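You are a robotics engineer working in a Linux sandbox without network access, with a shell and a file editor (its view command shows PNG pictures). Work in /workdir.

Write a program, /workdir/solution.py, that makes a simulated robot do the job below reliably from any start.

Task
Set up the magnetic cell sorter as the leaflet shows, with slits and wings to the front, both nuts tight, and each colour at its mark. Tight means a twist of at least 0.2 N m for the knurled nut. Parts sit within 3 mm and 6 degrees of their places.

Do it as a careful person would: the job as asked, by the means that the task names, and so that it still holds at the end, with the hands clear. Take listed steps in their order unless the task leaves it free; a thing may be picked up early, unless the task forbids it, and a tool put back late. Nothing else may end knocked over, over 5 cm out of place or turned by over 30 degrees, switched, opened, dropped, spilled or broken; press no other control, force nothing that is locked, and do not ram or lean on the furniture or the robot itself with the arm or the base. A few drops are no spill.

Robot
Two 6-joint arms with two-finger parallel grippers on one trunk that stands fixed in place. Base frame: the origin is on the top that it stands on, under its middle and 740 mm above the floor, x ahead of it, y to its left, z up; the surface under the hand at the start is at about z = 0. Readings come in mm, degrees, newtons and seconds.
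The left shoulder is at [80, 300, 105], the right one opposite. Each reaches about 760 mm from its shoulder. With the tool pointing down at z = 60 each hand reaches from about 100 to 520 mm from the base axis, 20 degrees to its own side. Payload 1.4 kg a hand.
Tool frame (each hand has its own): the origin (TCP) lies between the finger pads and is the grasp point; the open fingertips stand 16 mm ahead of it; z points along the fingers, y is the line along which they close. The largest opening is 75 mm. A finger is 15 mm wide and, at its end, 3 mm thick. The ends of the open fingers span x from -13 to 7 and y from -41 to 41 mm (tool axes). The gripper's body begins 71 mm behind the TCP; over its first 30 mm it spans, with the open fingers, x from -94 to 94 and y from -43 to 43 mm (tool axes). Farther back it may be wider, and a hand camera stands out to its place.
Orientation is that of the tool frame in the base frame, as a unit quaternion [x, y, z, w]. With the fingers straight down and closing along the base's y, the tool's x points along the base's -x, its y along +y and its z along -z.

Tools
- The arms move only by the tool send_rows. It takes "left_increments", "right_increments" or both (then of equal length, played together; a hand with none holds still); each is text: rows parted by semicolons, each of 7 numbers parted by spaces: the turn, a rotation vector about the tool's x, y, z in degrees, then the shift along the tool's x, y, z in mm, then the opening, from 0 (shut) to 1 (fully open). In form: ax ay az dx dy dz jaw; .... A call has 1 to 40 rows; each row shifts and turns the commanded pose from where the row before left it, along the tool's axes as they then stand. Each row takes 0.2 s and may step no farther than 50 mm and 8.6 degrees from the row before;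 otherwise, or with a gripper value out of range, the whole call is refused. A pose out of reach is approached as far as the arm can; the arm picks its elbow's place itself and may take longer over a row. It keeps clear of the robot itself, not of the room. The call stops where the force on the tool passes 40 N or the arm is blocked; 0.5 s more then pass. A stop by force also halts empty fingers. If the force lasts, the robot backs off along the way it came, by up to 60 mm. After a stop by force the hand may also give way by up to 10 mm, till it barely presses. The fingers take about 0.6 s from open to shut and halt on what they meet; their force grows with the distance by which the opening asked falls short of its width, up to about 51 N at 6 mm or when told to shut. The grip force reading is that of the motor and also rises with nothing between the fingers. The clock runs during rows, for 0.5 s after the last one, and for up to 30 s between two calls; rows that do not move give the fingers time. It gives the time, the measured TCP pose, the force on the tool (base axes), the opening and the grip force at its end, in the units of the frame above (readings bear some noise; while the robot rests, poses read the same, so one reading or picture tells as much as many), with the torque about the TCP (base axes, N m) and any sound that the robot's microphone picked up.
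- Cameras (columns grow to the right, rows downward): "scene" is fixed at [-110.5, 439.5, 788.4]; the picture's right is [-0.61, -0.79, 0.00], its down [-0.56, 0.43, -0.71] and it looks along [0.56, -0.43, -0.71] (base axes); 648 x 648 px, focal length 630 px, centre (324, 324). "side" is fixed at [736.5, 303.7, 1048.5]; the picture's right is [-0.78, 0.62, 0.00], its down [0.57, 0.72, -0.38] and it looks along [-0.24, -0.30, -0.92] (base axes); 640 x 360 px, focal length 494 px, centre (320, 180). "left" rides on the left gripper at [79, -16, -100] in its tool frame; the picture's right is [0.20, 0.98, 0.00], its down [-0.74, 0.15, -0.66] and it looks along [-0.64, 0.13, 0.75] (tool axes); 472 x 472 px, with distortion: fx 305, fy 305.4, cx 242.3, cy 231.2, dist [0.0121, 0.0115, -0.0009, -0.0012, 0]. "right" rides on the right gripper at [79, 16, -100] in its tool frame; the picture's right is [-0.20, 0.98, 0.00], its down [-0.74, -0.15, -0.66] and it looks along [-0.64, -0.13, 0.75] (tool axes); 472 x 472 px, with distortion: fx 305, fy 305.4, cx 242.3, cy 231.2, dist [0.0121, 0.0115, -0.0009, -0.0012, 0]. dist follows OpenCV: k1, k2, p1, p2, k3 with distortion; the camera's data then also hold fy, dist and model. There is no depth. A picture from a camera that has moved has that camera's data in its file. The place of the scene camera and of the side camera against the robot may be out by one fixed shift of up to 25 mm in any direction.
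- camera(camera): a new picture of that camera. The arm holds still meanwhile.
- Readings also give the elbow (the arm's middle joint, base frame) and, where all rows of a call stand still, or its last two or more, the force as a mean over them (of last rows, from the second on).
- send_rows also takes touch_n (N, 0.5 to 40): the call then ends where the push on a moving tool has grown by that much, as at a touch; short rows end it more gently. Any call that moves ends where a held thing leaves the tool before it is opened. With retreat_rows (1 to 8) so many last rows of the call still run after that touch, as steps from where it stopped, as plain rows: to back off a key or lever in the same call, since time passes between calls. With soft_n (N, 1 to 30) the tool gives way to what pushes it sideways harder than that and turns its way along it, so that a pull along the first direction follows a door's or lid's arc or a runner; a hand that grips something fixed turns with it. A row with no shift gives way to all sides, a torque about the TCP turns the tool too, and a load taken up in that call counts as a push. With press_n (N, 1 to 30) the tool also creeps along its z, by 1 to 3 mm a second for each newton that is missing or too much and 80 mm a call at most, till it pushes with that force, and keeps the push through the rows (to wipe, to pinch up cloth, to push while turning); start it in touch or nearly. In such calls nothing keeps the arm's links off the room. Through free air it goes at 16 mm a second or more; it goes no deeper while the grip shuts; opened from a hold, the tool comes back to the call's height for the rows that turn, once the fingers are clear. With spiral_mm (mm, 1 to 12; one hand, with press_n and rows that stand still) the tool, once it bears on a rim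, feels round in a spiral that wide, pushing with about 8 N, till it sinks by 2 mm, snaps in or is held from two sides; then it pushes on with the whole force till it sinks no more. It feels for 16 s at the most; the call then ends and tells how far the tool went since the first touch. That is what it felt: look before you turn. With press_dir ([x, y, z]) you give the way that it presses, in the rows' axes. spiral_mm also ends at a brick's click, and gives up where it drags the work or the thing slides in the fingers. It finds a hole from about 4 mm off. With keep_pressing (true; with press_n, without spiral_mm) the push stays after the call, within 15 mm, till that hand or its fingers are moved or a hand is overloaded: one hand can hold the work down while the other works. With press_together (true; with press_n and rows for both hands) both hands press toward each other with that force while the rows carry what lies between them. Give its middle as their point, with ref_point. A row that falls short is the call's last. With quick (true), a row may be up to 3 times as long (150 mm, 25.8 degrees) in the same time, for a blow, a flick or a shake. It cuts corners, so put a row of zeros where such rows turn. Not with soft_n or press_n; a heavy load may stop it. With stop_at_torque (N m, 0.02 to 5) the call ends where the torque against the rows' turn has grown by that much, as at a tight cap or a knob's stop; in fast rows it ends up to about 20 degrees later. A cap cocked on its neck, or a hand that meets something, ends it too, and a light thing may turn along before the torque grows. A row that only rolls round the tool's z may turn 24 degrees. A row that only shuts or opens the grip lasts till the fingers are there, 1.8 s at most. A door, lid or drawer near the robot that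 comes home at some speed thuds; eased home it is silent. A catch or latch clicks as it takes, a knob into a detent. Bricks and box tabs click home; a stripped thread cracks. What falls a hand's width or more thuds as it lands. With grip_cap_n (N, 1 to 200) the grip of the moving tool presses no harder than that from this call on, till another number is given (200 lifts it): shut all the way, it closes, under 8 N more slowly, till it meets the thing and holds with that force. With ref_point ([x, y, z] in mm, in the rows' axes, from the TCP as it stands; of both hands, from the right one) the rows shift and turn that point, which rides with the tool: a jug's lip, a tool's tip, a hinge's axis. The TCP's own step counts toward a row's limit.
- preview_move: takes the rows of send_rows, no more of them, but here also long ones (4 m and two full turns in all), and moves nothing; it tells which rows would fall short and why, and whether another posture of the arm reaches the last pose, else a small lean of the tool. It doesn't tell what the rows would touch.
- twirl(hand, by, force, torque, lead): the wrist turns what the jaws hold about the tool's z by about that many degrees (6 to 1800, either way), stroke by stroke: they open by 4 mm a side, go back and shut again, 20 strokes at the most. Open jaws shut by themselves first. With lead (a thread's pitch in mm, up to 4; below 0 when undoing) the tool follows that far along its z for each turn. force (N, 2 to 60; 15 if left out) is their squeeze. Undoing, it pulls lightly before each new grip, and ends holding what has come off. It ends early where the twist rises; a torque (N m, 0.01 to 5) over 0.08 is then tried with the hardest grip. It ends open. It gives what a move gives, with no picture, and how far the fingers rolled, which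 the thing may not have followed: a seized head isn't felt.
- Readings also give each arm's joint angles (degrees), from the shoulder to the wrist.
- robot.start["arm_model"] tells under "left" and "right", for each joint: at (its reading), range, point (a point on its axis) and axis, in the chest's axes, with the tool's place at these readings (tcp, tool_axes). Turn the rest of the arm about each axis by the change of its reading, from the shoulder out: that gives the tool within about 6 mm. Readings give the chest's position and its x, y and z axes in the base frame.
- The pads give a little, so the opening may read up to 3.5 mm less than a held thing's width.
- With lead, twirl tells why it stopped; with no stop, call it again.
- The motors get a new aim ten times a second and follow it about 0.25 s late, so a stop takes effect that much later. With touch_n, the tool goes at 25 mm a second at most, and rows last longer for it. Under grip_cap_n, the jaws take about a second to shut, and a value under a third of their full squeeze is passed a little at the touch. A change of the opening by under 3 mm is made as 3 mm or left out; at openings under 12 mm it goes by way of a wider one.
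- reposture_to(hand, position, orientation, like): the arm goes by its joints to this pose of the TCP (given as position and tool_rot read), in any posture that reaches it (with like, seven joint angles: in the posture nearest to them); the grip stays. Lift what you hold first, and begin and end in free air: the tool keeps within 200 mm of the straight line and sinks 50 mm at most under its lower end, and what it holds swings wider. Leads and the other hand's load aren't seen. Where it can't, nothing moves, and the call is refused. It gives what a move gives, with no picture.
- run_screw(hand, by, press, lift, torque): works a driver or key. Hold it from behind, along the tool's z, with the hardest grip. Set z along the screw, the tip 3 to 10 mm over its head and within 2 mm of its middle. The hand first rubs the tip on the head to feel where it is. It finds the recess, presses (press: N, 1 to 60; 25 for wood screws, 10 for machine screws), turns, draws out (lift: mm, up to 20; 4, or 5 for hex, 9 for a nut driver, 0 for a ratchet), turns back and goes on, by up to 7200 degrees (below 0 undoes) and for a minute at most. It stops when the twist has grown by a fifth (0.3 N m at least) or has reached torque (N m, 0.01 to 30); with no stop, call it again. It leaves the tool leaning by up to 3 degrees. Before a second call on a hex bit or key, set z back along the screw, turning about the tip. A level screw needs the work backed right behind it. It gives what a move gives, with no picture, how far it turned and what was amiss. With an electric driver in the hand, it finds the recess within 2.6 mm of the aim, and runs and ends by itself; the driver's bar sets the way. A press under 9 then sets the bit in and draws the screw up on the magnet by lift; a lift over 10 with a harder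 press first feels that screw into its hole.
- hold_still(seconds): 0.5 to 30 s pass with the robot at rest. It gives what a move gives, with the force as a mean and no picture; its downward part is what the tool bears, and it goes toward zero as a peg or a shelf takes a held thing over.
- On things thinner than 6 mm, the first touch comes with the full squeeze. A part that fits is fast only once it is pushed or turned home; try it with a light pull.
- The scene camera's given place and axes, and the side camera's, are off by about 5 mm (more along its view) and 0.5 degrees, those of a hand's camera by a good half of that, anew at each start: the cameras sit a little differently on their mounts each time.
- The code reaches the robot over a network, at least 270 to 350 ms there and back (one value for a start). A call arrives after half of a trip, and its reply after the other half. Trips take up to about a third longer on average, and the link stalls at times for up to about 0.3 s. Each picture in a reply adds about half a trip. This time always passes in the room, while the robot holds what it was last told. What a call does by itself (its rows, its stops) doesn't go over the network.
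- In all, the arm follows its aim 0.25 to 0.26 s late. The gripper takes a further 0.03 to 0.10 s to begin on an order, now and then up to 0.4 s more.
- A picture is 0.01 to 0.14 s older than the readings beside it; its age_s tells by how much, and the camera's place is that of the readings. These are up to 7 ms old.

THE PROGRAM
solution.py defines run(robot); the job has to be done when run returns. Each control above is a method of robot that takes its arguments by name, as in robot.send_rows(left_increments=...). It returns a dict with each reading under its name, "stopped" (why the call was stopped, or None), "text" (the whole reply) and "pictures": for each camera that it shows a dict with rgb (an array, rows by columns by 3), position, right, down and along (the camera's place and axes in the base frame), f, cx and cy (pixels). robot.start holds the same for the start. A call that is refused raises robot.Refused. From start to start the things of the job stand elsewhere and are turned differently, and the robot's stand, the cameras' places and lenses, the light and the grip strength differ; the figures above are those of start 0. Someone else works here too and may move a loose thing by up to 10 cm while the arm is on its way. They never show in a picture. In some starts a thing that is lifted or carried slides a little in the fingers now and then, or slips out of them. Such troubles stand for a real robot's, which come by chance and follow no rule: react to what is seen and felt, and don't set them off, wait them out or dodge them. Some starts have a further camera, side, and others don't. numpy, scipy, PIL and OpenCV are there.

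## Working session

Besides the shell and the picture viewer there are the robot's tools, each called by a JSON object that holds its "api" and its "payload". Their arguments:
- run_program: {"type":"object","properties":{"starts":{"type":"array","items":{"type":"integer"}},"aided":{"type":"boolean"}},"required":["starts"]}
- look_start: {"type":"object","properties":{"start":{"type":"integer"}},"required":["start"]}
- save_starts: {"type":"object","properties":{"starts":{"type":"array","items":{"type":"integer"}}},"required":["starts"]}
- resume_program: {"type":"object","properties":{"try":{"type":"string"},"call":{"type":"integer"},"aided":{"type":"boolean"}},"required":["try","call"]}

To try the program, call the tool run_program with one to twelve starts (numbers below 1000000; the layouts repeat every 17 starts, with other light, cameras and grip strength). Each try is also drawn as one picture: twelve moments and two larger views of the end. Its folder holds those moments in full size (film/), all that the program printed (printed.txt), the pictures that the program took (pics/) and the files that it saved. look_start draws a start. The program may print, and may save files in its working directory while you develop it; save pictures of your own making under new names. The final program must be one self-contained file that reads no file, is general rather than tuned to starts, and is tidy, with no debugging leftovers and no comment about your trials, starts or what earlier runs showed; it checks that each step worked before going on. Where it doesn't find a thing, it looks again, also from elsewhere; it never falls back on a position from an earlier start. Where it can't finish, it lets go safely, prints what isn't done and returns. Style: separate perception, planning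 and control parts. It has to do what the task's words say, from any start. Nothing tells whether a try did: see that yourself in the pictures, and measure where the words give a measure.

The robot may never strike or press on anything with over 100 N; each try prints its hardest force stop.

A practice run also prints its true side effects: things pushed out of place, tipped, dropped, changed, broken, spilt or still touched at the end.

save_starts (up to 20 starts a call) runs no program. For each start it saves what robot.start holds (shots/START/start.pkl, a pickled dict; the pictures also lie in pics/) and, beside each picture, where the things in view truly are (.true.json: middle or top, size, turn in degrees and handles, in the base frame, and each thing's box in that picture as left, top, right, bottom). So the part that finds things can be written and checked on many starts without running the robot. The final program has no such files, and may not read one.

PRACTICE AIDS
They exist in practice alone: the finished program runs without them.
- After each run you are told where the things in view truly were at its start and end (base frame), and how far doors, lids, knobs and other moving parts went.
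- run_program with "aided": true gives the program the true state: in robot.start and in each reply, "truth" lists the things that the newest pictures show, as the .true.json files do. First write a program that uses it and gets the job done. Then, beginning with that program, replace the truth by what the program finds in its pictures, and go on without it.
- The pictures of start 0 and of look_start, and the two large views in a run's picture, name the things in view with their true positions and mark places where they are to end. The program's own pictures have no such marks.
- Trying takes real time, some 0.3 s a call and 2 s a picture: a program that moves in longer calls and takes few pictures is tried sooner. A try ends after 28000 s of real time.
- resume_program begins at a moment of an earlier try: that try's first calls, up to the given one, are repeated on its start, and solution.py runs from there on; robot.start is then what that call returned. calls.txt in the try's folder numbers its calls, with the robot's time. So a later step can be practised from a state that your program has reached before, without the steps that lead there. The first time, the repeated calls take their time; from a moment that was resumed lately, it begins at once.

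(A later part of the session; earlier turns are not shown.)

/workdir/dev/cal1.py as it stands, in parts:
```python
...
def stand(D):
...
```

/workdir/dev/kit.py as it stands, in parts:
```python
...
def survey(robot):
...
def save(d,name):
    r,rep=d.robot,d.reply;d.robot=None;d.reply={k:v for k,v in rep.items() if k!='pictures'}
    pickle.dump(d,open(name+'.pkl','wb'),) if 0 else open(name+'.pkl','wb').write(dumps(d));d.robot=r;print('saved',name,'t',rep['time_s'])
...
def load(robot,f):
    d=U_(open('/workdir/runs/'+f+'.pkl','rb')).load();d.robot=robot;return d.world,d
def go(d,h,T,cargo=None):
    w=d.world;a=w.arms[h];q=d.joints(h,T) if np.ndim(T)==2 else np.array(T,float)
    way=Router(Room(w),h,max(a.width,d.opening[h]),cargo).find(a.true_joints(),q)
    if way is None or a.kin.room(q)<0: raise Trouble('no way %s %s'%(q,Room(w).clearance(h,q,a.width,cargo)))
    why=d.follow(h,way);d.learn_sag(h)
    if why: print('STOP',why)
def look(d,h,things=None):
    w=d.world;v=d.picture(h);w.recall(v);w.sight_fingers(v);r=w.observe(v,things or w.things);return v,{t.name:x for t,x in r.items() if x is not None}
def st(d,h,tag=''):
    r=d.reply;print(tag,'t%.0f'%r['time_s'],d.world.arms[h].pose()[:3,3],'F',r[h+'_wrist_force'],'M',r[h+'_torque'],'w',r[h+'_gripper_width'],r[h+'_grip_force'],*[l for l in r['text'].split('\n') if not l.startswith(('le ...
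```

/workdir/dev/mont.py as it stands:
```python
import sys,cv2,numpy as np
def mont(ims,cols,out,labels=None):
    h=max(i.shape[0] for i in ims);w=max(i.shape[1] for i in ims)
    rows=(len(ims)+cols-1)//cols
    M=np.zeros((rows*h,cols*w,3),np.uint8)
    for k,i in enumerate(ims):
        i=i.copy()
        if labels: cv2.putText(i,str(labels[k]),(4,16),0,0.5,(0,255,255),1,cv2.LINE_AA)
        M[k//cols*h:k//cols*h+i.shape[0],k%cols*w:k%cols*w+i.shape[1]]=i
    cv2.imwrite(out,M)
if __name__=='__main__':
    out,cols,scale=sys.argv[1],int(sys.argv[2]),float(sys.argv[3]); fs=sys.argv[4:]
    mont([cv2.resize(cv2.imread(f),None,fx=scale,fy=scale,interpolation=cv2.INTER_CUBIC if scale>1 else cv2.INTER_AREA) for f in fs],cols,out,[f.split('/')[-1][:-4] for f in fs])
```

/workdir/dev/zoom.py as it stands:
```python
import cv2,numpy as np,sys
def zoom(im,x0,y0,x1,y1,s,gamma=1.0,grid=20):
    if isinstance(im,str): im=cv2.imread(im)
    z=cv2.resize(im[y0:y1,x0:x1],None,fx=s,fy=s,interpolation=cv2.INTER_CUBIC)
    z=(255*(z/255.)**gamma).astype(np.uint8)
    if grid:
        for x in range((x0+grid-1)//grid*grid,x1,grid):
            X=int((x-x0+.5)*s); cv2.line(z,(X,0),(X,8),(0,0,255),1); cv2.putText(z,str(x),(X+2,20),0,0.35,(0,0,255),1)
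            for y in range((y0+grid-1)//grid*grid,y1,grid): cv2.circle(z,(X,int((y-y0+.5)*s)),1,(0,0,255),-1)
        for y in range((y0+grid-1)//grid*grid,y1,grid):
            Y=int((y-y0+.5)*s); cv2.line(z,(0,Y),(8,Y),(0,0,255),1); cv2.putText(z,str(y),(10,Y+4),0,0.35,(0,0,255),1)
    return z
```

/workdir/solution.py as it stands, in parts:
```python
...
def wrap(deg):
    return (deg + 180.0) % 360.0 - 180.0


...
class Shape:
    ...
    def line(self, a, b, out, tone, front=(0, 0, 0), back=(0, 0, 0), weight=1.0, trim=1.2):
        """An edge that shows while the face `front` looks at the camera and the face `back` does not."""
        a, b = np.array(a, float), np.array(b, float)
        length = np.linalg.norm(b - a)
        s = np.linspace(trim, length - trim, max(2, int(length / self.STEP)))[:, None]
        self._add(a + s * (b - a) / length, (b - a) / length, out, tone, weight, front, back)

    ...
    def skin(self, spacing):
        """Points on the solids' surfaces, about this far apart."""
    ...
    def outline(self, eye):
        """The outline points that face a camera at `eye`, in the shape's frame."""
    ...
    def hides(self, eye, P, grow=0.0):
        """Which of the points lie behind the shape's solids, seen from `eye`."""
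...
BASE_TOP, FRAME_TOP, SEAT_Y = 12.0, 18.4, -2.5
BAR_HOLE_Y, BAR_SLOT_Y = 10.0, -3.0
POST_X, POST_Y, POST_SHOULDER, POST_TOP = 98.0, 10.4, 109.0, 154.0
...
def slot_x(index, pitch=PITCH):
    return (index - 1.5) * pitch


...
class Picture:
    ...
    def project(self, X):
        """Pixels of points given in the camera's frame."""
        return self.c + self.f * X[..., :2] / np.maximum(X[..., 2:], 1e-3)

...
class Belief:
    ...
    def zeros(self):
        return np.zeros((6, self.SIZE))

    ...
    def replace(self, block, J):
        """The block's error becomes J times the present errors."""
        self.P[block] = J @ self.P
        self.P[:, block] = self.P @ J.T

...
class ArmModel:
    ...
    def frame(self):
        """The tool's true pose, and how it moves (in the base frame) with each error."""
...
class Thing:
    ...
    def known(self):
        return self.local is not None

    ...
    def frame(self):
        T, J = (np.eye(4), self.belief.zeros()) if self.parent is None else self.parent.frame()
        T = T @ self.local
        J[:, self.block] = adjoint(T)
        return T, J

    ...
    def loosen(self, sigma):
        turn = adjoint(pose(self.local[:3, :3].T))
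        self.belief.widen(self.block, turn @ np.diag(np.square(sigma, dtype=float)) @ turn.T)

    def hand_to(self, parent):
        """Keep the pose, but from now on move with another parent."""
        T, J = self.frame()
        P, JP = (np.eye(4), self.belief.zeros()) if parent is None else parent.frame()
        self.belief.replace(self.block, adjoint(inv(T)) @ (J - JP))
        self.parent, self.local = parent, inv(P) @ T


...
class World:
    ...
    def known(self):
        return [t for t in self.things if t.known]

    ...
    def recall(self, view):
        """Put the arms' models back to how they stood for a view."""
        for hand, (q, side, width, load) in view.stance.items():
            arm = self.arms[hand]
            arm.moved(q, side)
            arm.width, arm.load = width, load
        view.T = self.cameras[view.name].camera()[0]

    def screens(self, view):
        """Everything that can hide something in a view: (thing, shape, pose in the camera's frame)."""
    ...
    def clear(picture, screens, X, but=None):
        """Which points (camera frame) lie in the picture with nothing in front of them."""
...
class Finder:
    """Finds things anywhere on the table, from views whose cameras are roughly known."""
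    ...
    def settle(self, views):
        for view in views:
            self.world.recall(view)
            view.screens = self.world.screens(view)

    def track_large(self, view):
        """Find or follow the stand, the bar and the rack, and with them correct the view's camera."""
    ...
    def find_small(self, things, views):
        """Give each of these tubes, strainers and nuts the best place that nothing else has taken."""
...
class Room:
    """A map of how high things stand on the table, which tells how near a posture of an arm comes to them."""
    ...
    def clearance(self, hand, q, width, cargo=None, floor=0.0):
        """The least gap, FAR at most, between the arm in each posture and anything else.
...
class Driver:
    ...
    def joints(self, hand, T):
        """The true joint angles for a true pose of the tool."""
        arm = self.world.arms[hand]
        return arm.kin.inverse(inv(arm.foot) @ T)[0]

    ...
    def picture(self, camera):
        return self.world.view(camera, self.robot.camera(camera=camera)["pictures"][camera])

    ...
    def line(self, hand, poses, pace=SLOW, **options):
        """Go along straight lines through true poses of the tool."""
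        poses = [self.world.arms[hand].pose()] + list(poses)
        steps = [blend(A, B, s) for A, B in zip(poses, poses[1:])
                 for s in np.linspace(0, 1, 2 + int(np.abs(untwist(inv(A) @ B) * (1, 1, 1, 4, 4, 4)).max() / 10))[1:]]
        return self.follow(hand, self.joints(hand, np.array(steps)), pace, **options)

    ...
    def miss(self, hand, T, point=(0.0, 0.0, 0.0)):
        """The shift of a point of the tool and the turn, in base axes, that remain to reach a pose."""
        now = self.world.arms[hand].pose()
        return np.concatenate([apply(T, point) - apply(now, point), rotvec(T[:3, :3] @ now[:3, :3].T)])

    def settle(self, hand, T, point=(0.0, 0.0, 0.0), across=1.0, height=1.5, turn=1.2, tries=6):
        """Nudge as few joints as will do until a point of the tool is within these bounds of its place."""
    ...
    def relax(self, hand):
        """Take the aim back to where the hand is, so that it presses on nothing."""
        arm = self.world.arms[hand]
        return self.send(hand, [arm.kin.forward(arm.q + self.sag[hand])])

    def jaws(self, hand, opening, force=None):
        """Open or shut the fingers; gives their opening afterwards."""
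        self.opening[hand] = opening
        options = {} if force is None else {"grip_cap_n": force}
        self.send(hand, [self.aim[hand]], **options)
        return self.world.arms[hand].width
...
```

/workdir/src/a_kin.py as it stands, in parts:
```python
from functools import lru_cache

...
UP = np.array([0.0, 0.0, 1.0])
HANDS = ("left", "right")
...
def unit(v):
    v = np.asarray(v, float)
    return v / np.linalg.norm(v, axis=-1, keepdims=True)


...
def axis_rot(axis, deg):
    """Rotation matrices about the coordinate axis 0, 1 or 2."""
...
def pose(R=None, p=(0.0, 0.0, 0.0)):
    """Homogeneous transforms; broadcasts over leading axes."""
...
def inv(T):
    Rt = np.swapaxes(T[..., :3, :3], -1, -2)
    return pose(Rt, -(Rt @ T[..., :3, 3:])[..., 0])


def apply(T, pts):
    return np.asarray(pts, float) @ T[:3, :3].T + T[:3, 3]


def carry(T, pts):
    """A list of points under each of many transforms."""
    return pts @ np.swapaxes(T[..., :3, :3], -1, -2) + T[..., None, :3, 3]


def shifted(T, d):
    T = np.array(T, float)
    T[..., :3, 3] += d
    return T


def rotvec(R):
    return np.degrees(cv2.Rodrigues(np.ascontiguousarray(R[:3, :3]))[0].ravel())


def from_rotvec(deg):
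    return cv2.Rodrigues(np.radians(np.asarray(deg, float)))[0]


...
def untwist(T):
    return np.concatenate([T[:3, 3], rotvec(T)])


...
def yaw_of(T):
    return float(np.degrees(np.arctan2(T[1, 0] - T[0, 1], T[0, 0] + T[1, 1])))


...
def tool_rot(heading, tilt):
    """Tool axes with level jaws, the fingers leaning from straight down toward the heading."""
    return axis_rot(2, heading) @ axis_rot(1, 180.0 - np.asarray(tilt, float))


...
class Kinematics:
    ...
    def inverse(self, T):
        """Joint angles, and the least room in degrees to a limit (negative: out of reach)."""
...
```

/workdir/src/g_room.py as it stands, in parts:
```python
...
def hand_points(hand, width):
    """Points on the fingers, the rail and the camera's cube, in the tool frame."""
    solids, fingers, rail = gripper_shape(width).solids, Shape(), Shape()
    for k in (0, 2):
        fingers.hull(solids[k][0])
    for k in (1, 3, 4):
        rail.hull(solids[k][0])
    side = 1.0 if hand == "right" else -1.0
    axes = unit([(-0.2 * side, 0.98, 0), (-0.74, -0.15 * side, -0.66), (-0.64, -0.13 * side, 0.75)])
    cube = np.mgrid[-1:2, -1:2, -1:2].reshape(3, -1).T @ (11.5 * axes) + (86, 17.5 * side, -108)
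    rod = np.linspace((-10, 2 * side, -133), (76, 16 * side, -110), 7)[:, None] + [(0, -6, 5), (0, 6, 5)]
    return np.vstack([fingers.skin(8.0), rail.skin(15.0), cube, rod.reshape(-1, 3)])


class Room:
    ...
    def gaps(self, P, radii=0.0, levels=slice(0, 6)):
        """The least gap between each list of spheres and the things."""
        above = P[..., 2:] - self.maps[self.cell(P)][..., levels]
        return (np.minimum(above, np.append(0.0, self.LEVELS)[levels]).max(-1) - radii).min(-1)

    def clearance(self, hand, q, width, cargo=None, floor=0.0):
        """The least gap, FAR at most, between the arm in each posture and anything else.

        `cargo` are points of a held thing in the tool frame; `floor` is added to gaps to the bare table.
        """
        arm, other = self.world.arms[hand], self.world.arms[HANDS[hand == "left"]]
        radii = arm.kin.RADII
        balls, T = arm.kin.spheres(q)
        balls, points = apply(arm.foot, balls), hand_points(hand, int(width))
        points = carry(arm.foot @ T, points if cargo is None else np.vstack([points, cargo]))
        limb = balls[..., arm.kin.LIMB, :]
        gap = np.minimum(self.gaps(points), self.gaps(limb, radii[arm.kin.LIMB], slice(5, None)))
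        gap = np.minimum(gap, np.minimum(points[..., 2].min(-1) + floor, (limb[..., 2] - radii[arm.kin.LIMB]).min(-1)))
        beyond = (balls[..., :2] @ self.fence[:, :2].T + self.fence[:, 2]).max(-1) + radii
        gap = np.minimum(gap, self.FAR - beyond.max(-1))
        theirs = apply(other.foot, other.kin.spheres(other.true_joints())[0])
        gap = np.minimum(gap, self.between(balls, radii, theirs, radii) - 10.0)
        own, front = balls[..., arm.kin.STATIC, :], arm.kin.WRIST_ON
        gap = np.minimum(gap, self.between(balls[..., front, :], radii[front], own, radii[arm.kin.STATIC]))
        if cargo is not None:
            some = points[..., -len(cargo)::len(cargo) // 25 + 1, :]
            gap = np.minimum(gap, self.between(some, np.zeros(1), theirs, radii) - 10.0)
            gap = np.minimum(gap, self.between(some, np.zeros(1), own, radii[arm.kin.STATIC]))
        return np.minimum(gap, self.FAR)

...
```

{"api": "run_program", "payload": {"starts": [0]}}

```text
start 0: the program ran to its end; ended at 189 s after 124 calls; force stops 0; side effects: none; picture: runs/008_start0/film.png
truly, at the start (base frame, mm): sorter stand middle [425.0, 128.0, 77.0], turned -73.0 degrees; collecting rack middle [677.0, 92.0, 18.0], turned -120.0 degrees; magnet bar middle [551.0, -29.0, 15.0], turned 91.0 degrees; collecting tube middle [166.0, 109.0, 42.0], turned 172.0 degrees; separation column middle [242.0, 34.0, 52.0], turned -163.0 degrees; cell strainer middle [262.0, 232.0, 14.0], turned -66.0 degrees; collecting tube middle [253.0, 96.0, 42.0], turned 172.0 degrees; separation column middle [200.0, 21.0, 52.0], turned -163.0 degrees; cell strainer middle [442.0, -107.0, 14.0], turned -176.0 degrees; collecting tube middle [122.0, 115.0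, 42.0], turned 172.0 degrees; separation column middle [158.0, 9.0, 52.0], turned -163.0 degrees; cell strainer middle [334.0, -90.0, 14.0], turned -155.0 degrees; collecting tube middle [209.0, 102.0, 42.0], turned 172.0 degrees; separation column middle [116.0, -4.0, 52.0], turned -163.0 degrees; cell strainer middle [65.0, -173.0, 11.0], turned 142.0 degrees; knurled nut middle [701.0, -124.0, 8.0], turned -166.0 degrees
truly, at the end (base frame, mm): sorter stand middle [379.0, 194.0, 77.0], turned -66.0 degrees; collecting rack middle [677.0, 92.0, 18.0], turned -120.0 degrees; magnet bar middle [551.0, -29.0, 15.0], turned 91.0 degrees; collecting tube middle [166.0, 109.0, 42.0], turned 172.0 degrees; separation column middle [242.0, 34.0, 52.0], turned -163.0 degrees; cell strainer middle [262.0, 232.0, 14.0], turned -66.0 degrees; collecting tube middle [253.0, 96.0, 42.0], turned 172.0 degrees; separation column middle [200.0, 21.0, 52.0], turned -163.0 degrees; cell strainer middle [442.0, -107.0, 14.0], turned -176.0 degrees; collecting tube middle [122.0, 115.0, 42.0], turned 172.0 degrees; separation column middle [158.0, 9.0, 52.0], turned -163.0 degrees; cell strainer middle [334.0, -90.0, 14.0], turned -155.0 degrees; collecting tube middle [209.0, 102.0, 42.0], turned 172.0 degrees; separation column middle [116.0, -4.0, 52.0], turned -163.0 degrees; cell strainer middle [65.0, -173.0, 11.0], turned 142.0 degrees; knurled nut middle [701.0, -124.0, 8.0], turned -166.0 degrees
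22,  0.37])}
[435.09 129.78   0.14] -72.56965331072868
[2.02 1.79 2.76] True 2 [ 0.24 -0.25  0.63 -0.23  0.09 -0.79] down [ 0.96 -1.06 -0.59]
[ 1.43 -0.63  0.19] False 10 [ 0.41 -0.6  -0.46 -0.07 -0.14 -0.16] down [ 1.34 -0.57 -0.46]
[ 0.52  0.47 -1.4 ] True 1 [-0.04 -0.16  0.22 -0.36 -0.32  0.31] down [1.26 0.28 2.11]
[ 1.12 -0.45  0.39] False 10 [ 0.71 -0.08  0.76  0.02 -0.27  0.28] down [ 1.78 -0.45  0.66]
[ 2.05 -2.1   0.68] False 10 [ 0.58 -0.11  0.03  0.3   0.2   0.7 ] down [0.51 0.08 0.08]
[ 0.86 -0.71  0.94] True 8 [-0.17  0.46  0.23  0.36 -0.41 -0.76] down [-0.75 -0.5  -0.01]
[0.22 0.44 0.61] True 0 [ 0.22  0.44  0.61 -0.07 -0.31  0.24] down [-0.74  0.35 -1.29]
[ 0.07  0.24 -0.35] True 0 [ 0.07  0.24 -0.35  0.14 -0.04  0.  ] down [ 1.5  -0.57  1.4 ]
[2.11 0.49 0.68] True 2 [-0.31  0.18  0.13 -0.41  0.45  0.84] down [ 0.66 -0.86  0.58]
[-0.21 -1.23  0.96] True 4 [ 0.34 -0.28  1.01  0.19 -0.4  -0.64] down [ 1.78 -1.23 -0.04]
{'left': array([ 0.11,  0.05, -0.13,  0.17,  0.1 ,  0.15]), 'right': array([ 0.11,  0.1 , -0.09, -0.08,  0.22,  0.37])}
{'stand': True, 'bar': True, 'rack': True, 'nut': True}
at t166 [415.57 226.14  84.85] F [-1.6, 0.1, -0.3] M [0.01, 0.0, -0.03] w 44.7 0.0
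shut t167 [416.05 226.49  85.15] F [0.3, 0.0, 0.5] M [-0.08, 0.13, 0.02] w 13.8 51.2
up t168 [415.78 226.59  85.16] F [1.3, -0.5, -1.9] M [-0.03, -0.01, 0.02] w 13.8 51.2
up t170 [415.77 226.84  85.14] F [-1.2, -0.3, -6.8] M [-0.11, -0.22, 0.08] w 13.8 50.9
up t170 [415.52 226.86  85.17] F [1.9, -1.0, -9.0] M [-0.07, -0.11, 0.04] w 13.8 50.7
up t172 [413.   227.19  85.43] F [1.2, -0.1, -10.5] M [0.03, -0.18, 0.05] w 13.8 51.4
up t173 [411.09 227.52  85.78] F [-2.7, -1.4, -11.4] M [0.09, -0.21, 0.23] w 13.8 50.9
up t174 [407.19 228.12  85.77] F [-0.3, -0.5, -11.2] M [0.0, -0.21, 0.11] w 13.8 51.2
pull t176 [407.11 227.37  84.44] F [0.5, -2.4, 3.5] M [0.15, 0.21, 0.22] w 13.8 51.2
pull t177 [407.02 227.56  84.49] F [1.4, -3.5, 1.7] M [0.28, 0.09, 0.23] w 13.8 50.6
pull t178 [406.64 228.71  84.88] F [5.4, -6.0, -0.9] M [0.39, 0.12, 0.24] w 13.8 50.7
pull t180 [406.13 229.37  85.01] F [9.0, -9.1, -4.4] M [0.5, 0.06, 0.11] w 13.9 50.4
pull t181 [398.63 238.41  85.01] F [9.5, -11.5, -4.6] M [0.77, 0.01, 0.17] w 13.9 50.5
pull t182 [388.4  249.83  84.96] F [9.3, -11.3, 0.6] M [0.49, -0.34, -0.07] w 13.9 50.9
pull t183 [373.07 270.87  84.95] F [9.7, -9.6, 0.1] M [0.52, -0.23, -0.02] w 13.9 50.1
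pull t184 [357.56 291.75  84.52] F [10.7, -8.3, -1.9] M [0.45, -0.19, -0.05] w 13.9 51.0
```

```bash
cd /workdir
cat > src/h_grips.py <<'E'


# ------------------------------------------------------------ planning: grips

class Handling(NamedTuple):
    """How a kind of part is held: thickness, squeeze (N), mass (kg), and heights of grip points on its axis."""
    width: float
    force: float
    mass: float
    heights: tuple


HANDLING = {
    "rack": Handling(38.0, 200.0, 0.1, (22.0,)),
    "bar": Handling(36.0, 200.0, 0.4, (17.0,)),
    "nut": Handling(24.0, 200.0, 0.05, (8.0,)),
    "tube": Handling(12.0, 20.0, 0.0, (58.0,)),
    "column": Handling(16.0, 20.0, 0.0, (68.0,)),
    "strainer": Handling(22.0, 14.0, 0.0, (19.0,)),
}
FINGER_END = np.array([(5.8, 0, 15.3), (-7.5, 0, 15.3)])
TILTS = np.array([-47, -40, -30, -20, -10, 0, 8, 15, 20, 25, 30, 35, 40, 44, 47.0])


def symmetries(thing):
    """Turns of a part about its upright axis that leave it as it is."""
    return pose(axis_rot(2, np.arange(0, 360, {"rack": 180, "bar": 360, "column": 360}.get(thing.kind, 15))))


def backed(T, distance):
    """Tool poses drawn back from a grip, upward and along the fingers."""
    return shifted(T, distance * unit(UP - T[..., :3, 2]))


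class Grips:
    """Ways to hold a part that rests at a pose: tool poses in its frame, each with a cost."""

    def __init__(self, thing, T):
        handling = HANDLING[thing.kind]
        if thing.small:
            axis, points = T[:3, 2], [(0, 0, h) for h in handling.heights]
            standing = abs(axis[2]) > 0.7
        else:
            axis, standing = T[:3, 0], False
            reach = thing.shape.corners[:, 0].max() - 12
            points = [(x, 0, handling.heights[0]) for x in (0, -20, 20, -40, 40, -reach, reach)]
        heading = np.degrees(np.arctan2(axis[1], axis[0]))
        if standing:
            headings = yaw_of(T) + (np.arange(0, 360, 15) if thing.kind == "column" else np.zeros(1))
        else:
            headings = np.array([heading, heading + 180])
        point, heading, tilt = (a.ravel() for a in np.meshgrid(np.arange(len(points)), headings, TILTS))
        local, R = np.array(points, float)[point], tool_rot(heading, tilt)
        tools = pose(R, apply(T, local) - 5.0 * R[:, :, 2])
        lowest = carry(tools, FINGER_END)[..., 2].min(1)
        tools = shifted(tools, -R[:, :, 2] * (np.maximum(2.5 - lowest, 0) / -R[:, 2, 2])[:, None])
        self.poses = inv(T) @ tools
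        self.cost = (tilt / 45.0) ** 2 + (np.abs(local[:, 0]) / 25.0) ** 2 * (handling.mass + 0.1)


class Move(NamedTuple):
    """One pick and put: the hand, the tool's pose in the part's frame, and where the part goes."""
    cost: float
    hand: str
    grip: np.ndarray
    goal: np.ndarray
    final: bool


class Planner:
    """Chooses hand and grip to take a part to a goal, by way of the table if one grip does not do."""

    HOVER, DETOUR = 55.0, 4.0

    def __init__(self, world, thing):
        self.world, self.thing = world, thing
        self.room, self.without = Room(world), Room(world, [thing])
        self.width = HANDLING[thing.kind].width
        self.turns = symmetries(thing)

    def strain(self, hand, *poses):
        """Joint angles for each set of tool poses, and a cost that grows toward the arm's limits."""
        arm = self.world.arms[hand]
        q, room = arm.kin.inverse(inv(arm.foot) @ np.stack(poses))
        room = room.min(0) - 3.0 * np.abs(poses[0][..., 2, 1]) / 0.15
        cost = 4.0 / np.maximum(room - 2.0, 1e-3) + ((q[0, ..., 4] - 90) / 60) ** 2 + (q[0, ..., 5] / 130) ** 2
        return q, np.where(room > 4.0, cost, np.inf)

    def rate(self, hand, T, grips, rise, taking, thorough=True):
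        """For each grip, the least cost over the part's symmetries at a pose T, and which symmetry gives it."""
        tools = (T[..., None, :, :] @ self.turns)[..., None, :, :, :] @ grips.poses[:, None]
        q, cost = self.strain(hand, tools, backed(tools, self.HOVER), shifted(tools, (0, 0, rise)))
        if thorough:
            fit = np.isfinite(cost)
            room, width = (self.room, self.width + 20) if taking else (self.without, self.width + 9)
            gap = room.clearance(hand, q[:, fit], width, floor=6.0).min(0) if fit.any() else np.zeros(0)
            cost[fit] += np.where(gap > 1.9, 8.0 / np.maximum(gap, 1.0), np.inf)
        return cost.min(-1), cost.argmin(-1)

    def best(self, T, lift, goal, rise, final=True):
        """The best single move from T to the goal; `lift` and `rise` are the straight ways up at its ends."""
        grips, moves = Grips(self.thing, T), []
        for hand in HANDS:
            take, turn = self.rate(hand, T, grips, lift, True)
            if np.isfinite(take).any():
                put, final_turn = self.rate(hand, goal, grips, rise, False)
                cost = take + grips.cost + (2.0 if final else 1.0) * put
                k = cost.argmin()
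                symmetry = self.turns[turn[k]]
                moves.append(Move(cost[k], hand, symmetry @ grips.poses[k],
                                  goal @ self.turns[final_turn[k]] @ inv(symmetry), final))
        return min((m for m in moves if np.isfinite(m.cost)), key=lambda m: m.cost, default=None)
E
sed -i 's/^from functools import lru_cache/from functools import lru_cache\nfrom typing import NamedTuple/' src/a_kin.py
cat >> dev/kit.py <<'E'
def tool_of(thing,m): return thing.pose()@m.grip
def grasped(w,h,thing):
    a=w.arms[h];thing.hand_to(a);L=thing.local
    H=HANDLING[thing.kind];P=apply(L,(0,0,H.heights[0])) if thing.small else None
    y=np.array([0,1.,0])
    if thing.small:
        z=unit(L[:3,2]*(1,0,1));R=from_rotvec(np.degrees(np.cross(L[:3,2],z)))@L[:3,:3];p=P*(1,0,1)-R@(0,0,H.heights[0])
    else:
        s=np.sign(L[1,1]);R=from_rotvec(np.degrees(np.cross(L[:3,1],s*y)))@L[:3,:3];c=apply(inv(L),(0,0,5.))*(1,0,1);p=apply(L,c)*(1,0,1)-R@c
    print(' grip shift',p-L[:3,3],rotvec(R@L[:3,:3].T))
    thing.put(a,pose(R,p),(0.9,0.3,0.9,0.4,1.5,0.4));a.load=H.mass
def pick(d,thing,goal,lift,rise,m=None):
    w=d.world;m=m or Planner(w,thing).best(thing.pose(),lift,goal,rise);h=m.hand;H=HANDLING[thing.kind];a=w.arms[h]
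    T=tool_of(thing,m);print(thing.name,h,'cost %.1f'%m.cost,'q',d.joints(h,T).round(),d.joints(h,m.goal@m.grip).round())
    d.opening[h]=H.width+20;go(d,h,backed(T,55));r=look(d,h)[1];print(' seen',r.get(thing.name))
    T=tool_of(thing,m);d.line(h,[backed(T,15),T]);d.settle(h,T,tries=3);print(' miss',d.miss(h,T));d.jaws(h,0,H.force);d.jaws(h,0);st(d,h,' shut')
    grasped(w,h,thing);d.line(h,[shifted(a.pose(),(0,0,lift))]);st(d,h,' up');print(' short',d.short)
    L=thing.local.copy();v,r=look(d,h);print(' seen',r.get(thing.name),untwist(inv(L)@thing.local));return m
def cargo(thing): return apply(thing.local,thing.shape.skin(12.))
def hover(d,thing,m,goal,rise):
    w=d.world;h=m.hand;a=w.arms[h];rel=inv(w.stand.pose())@m.goal
    tool=lambda z:shifted(w.stand.pose()@rel,(0,0,z))@inv(thing.local)
    go(d,h,tool(rise),cargo(thing));d.settle(h,tool(rise),across=3,height=3,tries=2);L=thing.local.copy();v,r=look(d,h);print(' hover',r,untwist(inv(L)@thing.local))
    return tool,v
def release(d,thing,h,parent=None):
    w=d.world;a=w.arms[h];d.relax(h);thing.hand_to(parent);thing.loosen((1,1,2,1,1,1));d.jaws(h,HANDLING[thing.kind].width+10);a.load=0
    d.line(h,[backed(a.pose(),55)]);v,r=look(d,h);print(' after',r.get(thing.name),untwist(inv(w.stand.pose())@thing.pose()));return v
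def show(w,v,name): cv2.imwrite(name+'.png',draw(w,v,2))
def draw(w,v,s=2):
    w.recall(v);p=v.picture;im=np.clip(p.rgb[...,::-1],0,255).astype(np.uint8);z=cv2.resize(im,None,fx=s,fy=s,interpolation=cv2.INTER_CUBIC);sc=w.screens(v)
    for t in w.known():
        A=inv(v.T)@t.pose();eye=inv(A)[:3,3];P=t.shape.outline(eye)[:,:3];X=apply(A,P)
        if not len(P): continue
        ok=w.clear(p,sc,X,t)&~t.shape.hides(eye,P,-.4)
        for u in p.project(X[ok]): cv2.circle(z,tuple(((u+.5)*s*16-8).astype(int)),12,(255,255,0) if t.kind!='column' else (255,0,255),-1,cv2.LINE_AA,4)
    return z
E
cat > dev/x2.py <<'E'
def run(robot):
    w,d=survey(robot);save(d,'s');print([t.name for t in w.things if not t.known])
    t=w.rack;goal=w.stand.pose()@pose(p=(0,SEAT_Y,BASE_TOP))
    m=pick(d,t,goal,40,35);h=m.hand;tool,v=hover(d,t,m,goal,25);show(w,v,'rack')
    d.line(h,[tool(9)]);print(d.settle(h,tool(9),t.local[:3,3],.8,1.5,.6),d.miss(h,tool(9)));d.line(h,[tool(-1.5)],d.CREEP);st(d,h,' down');print(d.miss(h,tool(0)))
    show(w,release(d,t,h,w.stand),'rack2');save(d,'rack')
    for i,t in enumerate(w.tubes):
        goal=w.stand.pose()@pose(p=(slot_x(i),SEAT_Y,BASE_TOP+4))
        m=pick(d,t,goal,45,50);h=m.hand;tool,v=hover(d,t,m,goal,42);show(w,v,'tube%d'%i)
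        d.line(h,[tool(34)]);print(d.settle(h,tool(34),t.local[:3,3],.8),d.miss(h,tool(34),t.local[:3,3]));d.line(h,[tool(4)],d.CREEP);st(d,h,' down');print(d.miss(h,tool(4)))
        v=release(d,t,h,w.stand)
    show(w,v,'tubes');save(d,'tubes')
E
cat src/[a-m]_*.py dev/kit.py dev/x2.py > solution.py
```

```text
(no output)
```

{"api": "run_program", "payload": {"starts": [13]}}

```text
start 13: the program ran to its end; ended at 251 s after 120 calls; force stops 0; side effects: none; picture: runs/009_start13/film.png
truly, at the start (base frame, mm): sorter stand middle [359.0, -177.0, 77.0], turned -7.0 degrees; collecting rack middle [102.0, -144.0, 18.0], turned -22.0 degrees; magnet bar middle [163.0, 85.0, 15.0], turned -150.0 degrees; collecting tube middle [201.0, -493.0, 42.0], turned -68.0 degrees; separation column middle [296.0, -354.0, 52.0], turned -96.0 degrees; cell strainer middle [415.0, -322.0, 14.0], turned -68.0 degrees; collecting tube middle [168.0, -411.0, 42.0], turned -68.0 degrees; separation column middle [291.0, -397.0, 52.0], turned -96.0 degrees; cell strainer middle [80.0, -584.0, 14.0], turned 86.0 degrees; collecting tube middle [217.0, -534.0, 42.0], turned -68.0 degrees; separation column middle [287.0, -441.0, 52.0], turned -96.0 degrees; cell strainer middle [519.0, -317.0, 14.0], turned 61.0 degrees; collecting tube middle [184.0, -452.0, 42.0], turned -68.0 degrees; separation column middle [282.0, -485.0, 52.0], turned -96.0 degrees; cell strainer middle [457.0, -472.0, 14.0], turned 73.0 degrees; knurled nut middle [360.0, 65.0, 8.0], turned -89.0 degrees
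truly, at the end (base frame, mm): sorter stand middle [359.0, -177.0, 77.0], turned -7.0 degrees; collecting rack middle [149.0, -99.0, 18.0], turned -31.0 degrees; magnet bar middle [163.0, 85.0, 15.0], turned -150.0 degrees; collecting tube middle [301.0, -172.0, 51.0], turned -8.0 degrees; separation column middle [296.0, -354.0, 52.0], turned -96.0 degrees; cell strainer middle [415.0, -322.0, 14.0], turned -68.0 degrees; collecting tube middle [340.0, -176.0, 51.0], turned 23.0 degrees; separation column middle [291.0, -397.0, 52.0], turned -96.0 degrees; cell strainer middle [80.0, -584.0, 14.0], turned 86.0 degrees; collecting tube middle [378.0, -182.0, 51.0], turned 8.0 degrees; separation column middle [287.0, -441.0, 52.0], turned -96.0 degrees; cell strainer middle [519.0, -317.0, 14.0], turned 61.0 degrees; collecting tube middle [419.0, -186.0, 51.0], turned -54.0 degrees; separation column middle [282.0, -485.0, 52.0], turned -96.0 degrees; cell strainer middle [457.0, -472.0, 14.0], turned 73.0 degrees; knurled nut middle [360.0, 65.0, 8.0], turned -89.0 degrees
rue
 miss [-0.32  0.27  0.37  0.11 -0.09  0.07]
 shut t166 [ 165.38 -407.35   65.49] F [-0.1, -1.1, 2.2] M [0.03, 0.02, -0.04] w 11.2 20.7
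 grip shift [ 0.   -0.28  0.  ] [ 0.46  0.   -0.06]
 up t169 [ 165.17 -406.94  109.92] F [-1.0, -0.3, -3.1] M [-0.03, -0.04, 0.06] w 11.2 20.9
 short [-0.29 -0.11 -0.04 -0.07 -0.09 -0.14]
 seen True [-0.04 -0.21 -0.08 -0.1   0.06 -0.  ]
 hover {'stand': True, 'rack': False, 'green tube': True, 'orange tube': True, 'green strainer': True, 'blue strainer': True, 'nut': True, 'leaflet': True} [ 0.02 -0.01 -0.03  0.   -0.05 -0.  ]
True [ 0.3   0.45 -0.7   0.03  0.   -0.05]
 down t185 [ 336.45 -173.45   82.03] F [1.1, 0.0, 1.5] M [-0.05, 0.03, -0.02] w 11.2 20.8
[-0.53  0.26 -0.43 -0.02  0.1  -0.04]
 after True [ -21.16   -1.82   18.07    0.91    0.57 -149.95]
blue tube right cost 3.6 q [-56.  -6. 123.  44.  90.  -4.] [ 21.   7. 108.  46.  89.  -2.]
 seen True
 miss [ 0.48  0.65  0.14 -0.07 -0.14 -0.06]
 shut t201 [ 215.66 -530.05   64.9 ] F [0.0, 0.3, 1.6] M [-0.03, -0.04, 0.01] w 10.8 20.6
 grip shift [0.   0.65 0.  ] [-0.22  0.    0.08]
 up t203 [ 215.21 -530.27  108.59] F [-0.6, -1.1, -1.9] M [-0.02, -0.04, 0.02] w 10.8 21.2
 short [-0.12 -0.3   0.11 -0.1  -0.07 -0.11]
 seen True [-0.47 -0.22 -0.14 -0.24  0.85 -0.  ]
 hover {'stand': True, 'orange tube': True, 'blue tube': True, 'blue strainer': True, 'leaflet': True} [0.05 0.04 0.14 0.07 0.15 0.  ]
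True [-0.18  0.76  0.77  0.    0.08  0.12]
 down t216 [ 376.03 -177.99   79.74] F [-0.7, -1.0, 2.5] M [0.0, 0.02, 0.02] w 10.8 20.6
[ 0.8   0.89  1.17  0.16 -0.42  0.05]
 after True [  17.56   -4.15   16.23    1.49   -0.05 -164.99]
yellow tube right cost 4.0 q [-62. -31. 141.  52.  67. -51.] [ 20.   6. 112.  34.  95.  10.]
 seen True
 miss [-0.16 -0.98  0.81 -0.21  0.03 -0.38]
 shut t232 [ 179.87 -447.63   66.24] F [-1.1, -1.3, 0.7] M [0.06, 0.03, 0.01] w 10.8 22.7
 grip shift [0.   0.49 0.  ] [ 0.05  0.   -0.03]
 up t235 [ 179.65 -447.51  112.01] F [-0.5, 3.0, -3.5] M [-0.07, -0.02, 0.03] w 10.8 22.4
 short [ 0.03 -0.02  0.17 -0.2  -0.02 -0.08]
 seen True [-0.09 -0.44 -0.37 -0.8   0.49 -0.  ]
 hover {'stand': True, 'blue tube': True, 'yellow tube': True, 'blue strainer': True, 'leaflet': True} [-0.03 -0.07 -0.02 -0.03  0.05  0.  ]
True [ 0.12 -0.2   1.22 -0.08  0.05  0.03]
 down t246 [ 413.78 -183.08   81.61] F [-0.1, -0.7, 0.1] M [-0.02, 0.06, 0.02] w 10.8 23.0
[ 0.71  1.16  0.91  0.22 -0.09  0.16]
 after True [ 58.92  -3.71  14.61  -1.24  -0.36 134.87]
saved tubes t 250.6
```

```bash
cd /workdir && head -22 runs/009_start13/printed.txt | cut -c1-260; python3 dev/mont.py v/a.png 3 0.6 runs/009_start13/{rack,rack2,tube0,tube1,tube3,tubes}.png
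```

```text
saved s t 75.4
[]
rack right cost 10.8 q [ 78. -21. 143.  57.  88. -80.] [ 23.  15. 108.  58.  89.  29.]
 seen False
 miss [ 0.64  0.36  0.4   0.35 -0.05  0.11]
 shut t106 [ 135.29 -156.7    25.6 ] F [-0.7, 0.9, 1.2] M [-0.03, 0.0, 0.0] w 0.0 38.1
 grip shift [0.   1.06 0.  ] [-0.37 -0.    0.08]
 up t108 [ 135.59 -156.     65.85] F [-0.6, -0.8, -1.6] M [0.06, -0.02, -0.03] w 0.0 38.3
 short [ 0.04 -0.3   0.36 -0.06 -0.1   0.04]
 seen None [0. 0. 0. 0. 0. 0.]
 hover {'stand': True, 'green strainer': True, 'yellow strainer': True, 'nut': True} [0. 0. 0. 0. 0. 0.]
True [ 0.14  0.11  0.16  0.14 -0.43 -0.09]
 down t122 [ 317.   -170.6    42.57] F [3.1, -1.2, 6.8] M [0.18, 0.67, 0.0] w 0.0 37.8
[-0.22 -0.15 -4.68  0.04 -0.2  -0.09]
 after False [-0.58 -2.09 16.98 -0.04  0.32  0.1 ]
saved rack t 126.5
green tube right cost 3.9 q [-53.  -5. 122.  56.  92.  -0.] [ 28.   3. 112.  59.  92.  19.]
 seen True
 miss [ 0.23  0.5  -0.58  0.2   0.02 -0.01]
 shut t138 [ 198.33 -489.     66.41] F [-0.4, 0.5, 2.5] M [0.0, 0.03, -0.01] w 10.8 21.6
 grip shift [ 0.   -0.83  0.  ] [ 0.3   0.   -0.04]
 up t140 [ 197.63 -489.56  110.62] F [-1.2, 2.6, -2.5] M [-0.02, 0.01, -0.08] w 10.8 21.5
```

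View /workdir/v/a.png

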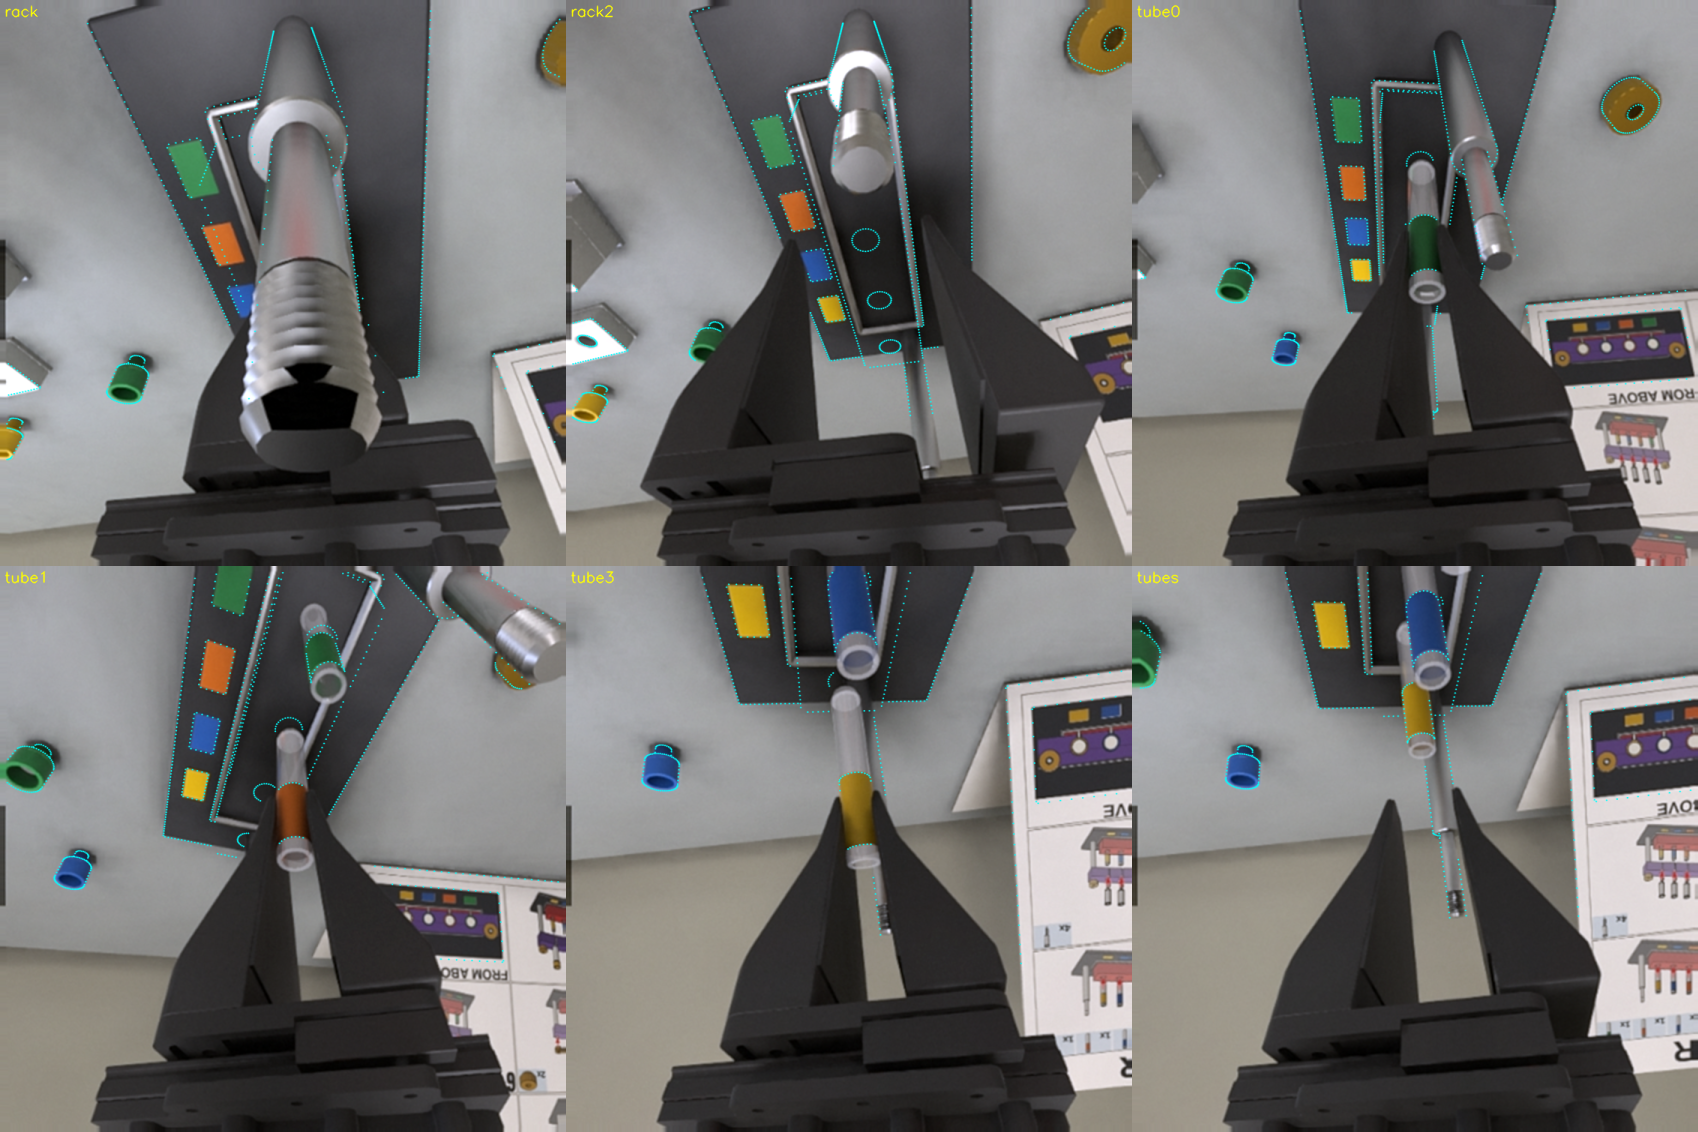

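```bash
cd /workdir && python3 - <<'E'
p='/workdir/src/g_room.py';s=open(p).read()
s=s.replace('''    """Points on the fingers, the rail and the camera's cube, in the tool frame."""''','''    """Points on the fingers, the rail and the camera's cube (tool frame), each with a radius that fills the gaps."""''')
s=s.replace('''    return np.vstack([fingers.skin(8.0), rail.skin(15.0), cube, rod.reshape(-1, 3)])''','''    fine, coarse = fingers.skin(7.0), np.vstack([rail.skin(14.0), cube, rod.reshape(-1, 3)])
    return np.vstack([fine, coarse]), np.repeat([0.0, 5.0], [len(fine), len(coarse)])''')
s=s.replace('''        balls, points = apply(arm.foot, balls), hand_points(hand, int(width))
        points = carry(arm.foot @ T, points if cargo is None else np.vstack([points, cargo]))
''','''        balls, (points, girth) = apply(arm.foot, balls), hand_points(hand, int(width))
        if cargo is not None:
            points, girth = np.vstack([points, cargo]), np.append(girth, np.full(len(cargo), 2.0))
        points = carry(arm.foot @ T, points)
''').replace("np.minimum(self.gaps(points), ","np.minimum(self.gaps(points, girth), ")
open(p,'w').write(s)
p='/workdir/dev/kit.py';s=open(p).read()
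s=s.replace('''print(' seen',r.get(thing.name))
    T=tool''','''print(' seen',r.get(thing.name))
    if r.get(thing.name) is False:
        go(d,h,[a.q[0],-15,80,85,90,0]);V=[d.picture(c) for c in (h,'scene')];f=Finder(w)
        if thing.small: f.find_small([thing],V)
        else:
            thing.local=None
            for v in V: f.track_large(v)
        print('refound',thing.pose()[:3,3]);return pick(d,thing,goal,lift,rise)
    T=tool''')
s+='''
def tryin(d,h,t,tool,above,end,across=.6,turn=1.,tries=4,tip=(0,0,0),**kw):
    P=apply(t.local,tip)
    for k in range(tries):
        d.line(h,[tool(above)]);ok=d.settle(h,tool(above),P,across,1.2,turn,8);m0=d.miss(h,tool(above),P)
        z=max(end,above-8);d.line(h,[tool(z)],3.);m1=d.miss(h,tool(z),P);F=d.reply[h+'_wrist_force']
        print('  try',ok,m0[:3],'->',m1[:3],F)
        if m1[2]>-3:
            d.line(h,[tool(end)],6.);m1=d.miss(h,tool(end),P);print('  end',m1,d.reply[h+'_wrist_force'],d.reply[h+'_torque'])
            if m1[2]>-4: return True
'''
open(p,'w').write(s)
E
grep -n " 75.4 s" runs/009_start13/calls.txt
cat > dev/x3.py <<'E'
def run(robot):
    w,d=load(robot,'009_start13/s')
    t=w.rack;goal=w.stand.pose()@pose(p=(0,SEAT_Y,BASE_TOP))
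    m=pick(d,t,goal,40,35);h=m.hand;tool,v=hover(d,t,m,goal,25);show(w,v,'rack')
    tryin(d,h,t,tool,8.5,-1.5,.8,.6)
    show(w,release(d,t,h,w.stand),'rack2');save(d,'rack')
    for i,t in enumerate(w.tubes):
        goal=w.rack.pose()@pose(p=(slot_x(i if abs(wrap(yaw_of(w.rack.local)))<90 else 3-i),0,4))
        m=pick(d,t,goal,45,50);h=m.hand;tool,v=hover(d,t,m,goal,42);show(w,v,'tube%d'%i)
        tryin(d,h,t,tool,34,3)
        v=release(d,t,h,w.stand)
    show(w,v,'tubes');save(d,'tubes')
    t=w.bar;goal=w.stand.pose()@pose(p=(0,POST_Y-BAR_HOLE_Y,POST_SHOULDER))
    m=pick(d,t,goal,40,60);h=m.hand;tool,v=hover(d,t,m,goal,55);show(w,v,'bar');save(d,'barhover')
    if tryin(d,h,t,tool,47.5,-1,.6,.4): show(w,release(d,t,h,w.stand),'bar2');save(d,'bar')
E
cat src/[a-m]_*.py dev/kit.py dev/x3.py > solution.py
```

```text
36:36 75.4 s send_rows
```

{"api": "resume_program", "payload": {"try": "009_start13", "call": 36}}

```text
start 13: the program crashed; ended at 76 s after 0 calls; force stops 0; side effects: none; picture: runs/010_start13/film.png
truly, at the start (base frame, mm): sorter stand middle [359.0, -177.0, 77.0], turned -7.0 degrees; collecting rack middle [102.0, -144.0, 18.0], turned -22.0 degrees; magnet bar middle [163.0, 85.0, 15.0], turned -150.0 degrees; collecting tube middle [201.0, -493.0, 42.0], turned -68.0 degrees; separation column middle [296.0, -354.0, 52.0], turned -96.0 degrees; cell strainer middle [415.0, -322.0, 14.0], turned -68.0 degrees; collecting tube middle [168.0, -411.0, 42.0], turned -68.0 degrees; separation column middle [291.0, -397.0, 52.0], turned -96.0 degrees; cell strainer middle [80.0, -584.0, 14.0], turned 86.0 degrees; collecting tube middle [217.0, -534.0, 42.0], turned -68.0 degrees; separation column middle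 [287.0, -441.0, 52.0], turned -96.0 degrees; cell strainer middle [519.0, -317.0, 14.0], turned 61.0 degrees; collecting tube middle [184.0, -452.0, 42.0], turned -68.0 degrees; separation column middle [282.0, -485.0, 52.0], turned -96.0 degrees; cell strainer middle [457.0, -472.0, 14.0], turned 73.0 degrees; knurled nut middle [360.0, 65.0, 8.0], turned -89.0 degrees
truly, at the end (base frame, mm): sorter stand middle [359.0, -177.0, 77.0], turned -7.0 degrees; collecting rack middle [102.0, -144.0, 18.0], turned -22.0 degrees; magnet bar middle [163.0, 85.0, 15.0], turned -150.0 degrees; collecting tube middle [201.0, -493.0, 42.0], turned -68.0 degrees; separation column middle [296.0, -354.0, 52.0], turned -96.0 degrees; cell strainer middle [415.0, -322.0, 14.0], turned -68.0 degrees; collecting tube middle [168.0, -411.0, 42.0], turned -68.0 degrees; separation column middle [291.0, -397.0, 52.0], turned -96.0 degrees; cell strainer middle [80.0, -584.0, 14.0], turned 86.0 degrees; collecting tube middle [217.0, -534.0, 42.0], turned -68.0 degrees; separation column middle [287.0, -441.0, 52.0], turned -96.0 degrees; cell strainer middle [519.0, -317.0, 14.0], turned 61.0 degrees; collecting tube middle [184.0, -452.0, 42.0], turned -68.0 degrees; separation column middle [282.0, -485.0, 52.0], turned -96.0 degrees; cell strainer middle [457.0, -472.0, 14.0], turned 73.0 degrees; knurled nut middle [360.0, 65.0, 8.0], turned -89.0 degrees
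Traceback (most recent call last):
  File "solution.py", line 1902, in run
    m=pick(d,t,goal,40,35);h=m.hand;tool,v=hover(d,t,m,goal,25);show(w,v,'rack')
  File "solution.py", line 1858, in pick
    w=d.world;m=m or Planner(w,thing).best(thing.pose(),lift,goal,rise);h=m.hand;H=HANDLING[thing.kind];a=w.arms[h]
                                                                          ^^^^^^
AttributeError: 'NoneType' object has no attribute 'hand'
```

```bash
cd /workdir && cat > dev/off.py <<'E'
exec(open('/workdir/dev/common.py').read())
_draw=draw
exec(open('/workdir/dev/kit.py').read())
draw=_draw
E
cat > /tmp/p1.py <<'E'
exec(open('/workdir/dev/off.py').read())
w,d=load(None,'009_start13/s')
t=w.rack;goal=w.stand.pose()@pose(p=(0,SEAT_Y,BASE_TOP))
t0=time.time();P=Planner(w,t);print(time.time()-t0);g=Grips(t,t.pose());print(len(g.cost))
for h in HANDS:
    a,_=P.rate(h,t.pose(),g,40,True);b,_=P.rate(h,goal,g,35,False);a0,_=P.rate(h,t.pose(),g,40,True,False);b0,_=P.rate(h,goal,g,35,False,False)
    print(h,np.isfinite(a0).sum(),np.isfinite(a).sum(),np.isfinite(b0).sum(),np.isfinite(b).sum(),time.time()-t0)
    for n,c in(('take',a),('put',b)):
        print(n,[(int(g.poses[k][0,3]),int(np.degrees(np.arctan2(g.poses[k][0,2],-g.poses[k][2,2]))),int(np.sign(g.poses[k][1,1])),round(c[k],1)) for k in np.argsort(c)[:12] if np.isfinite(c[k])])
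E
OMP_NUM_THREADS=1 python3 /tmp/p1.py | sed 's/np.float64//g'
```

```text
0.11851978302001953
210
left 206 20 48 2 0.22225618362426758
take [(63, 24, 1, (3.2)), (-63, -25, -1, (3.2)), (38, 19, 1, (3.2)), (-38, -20, -1, (3.2)), (64, 19, 1, (3.2)), (-64, -20, -1, (3.2)), (18, 14, 1, (3.2)), (-18, -15, -1, (3.2)), (38, 14, 1, (3.3)), (-38, -15, -1, (3.3)), (64, 14, 1, (3.4)), (-64, -15, -1, (3.4))]
put [(-36, -44, -1, (4.0)), (36, 43, 1, (4.0))]
right 166 98 148 0 0.3550388813018799
take [(-19, 0, 1, (3.2)), (20, 0, -1, (3.2)), (0, 7, 1, (3.3)), (0, -8, -1, (3.3)), (-19, 0, -1, (3.3)), (20, 0, 1, (3.3)), (0, 9, -1, (3.3)), (0, -10, 1, (3.3)), (39, 7, 1, (3.3)), (-39, -8, -1, (3.3)), (64, 14, 1, (3.3)), (-64, -15, -1, (3.3))]
put []
```

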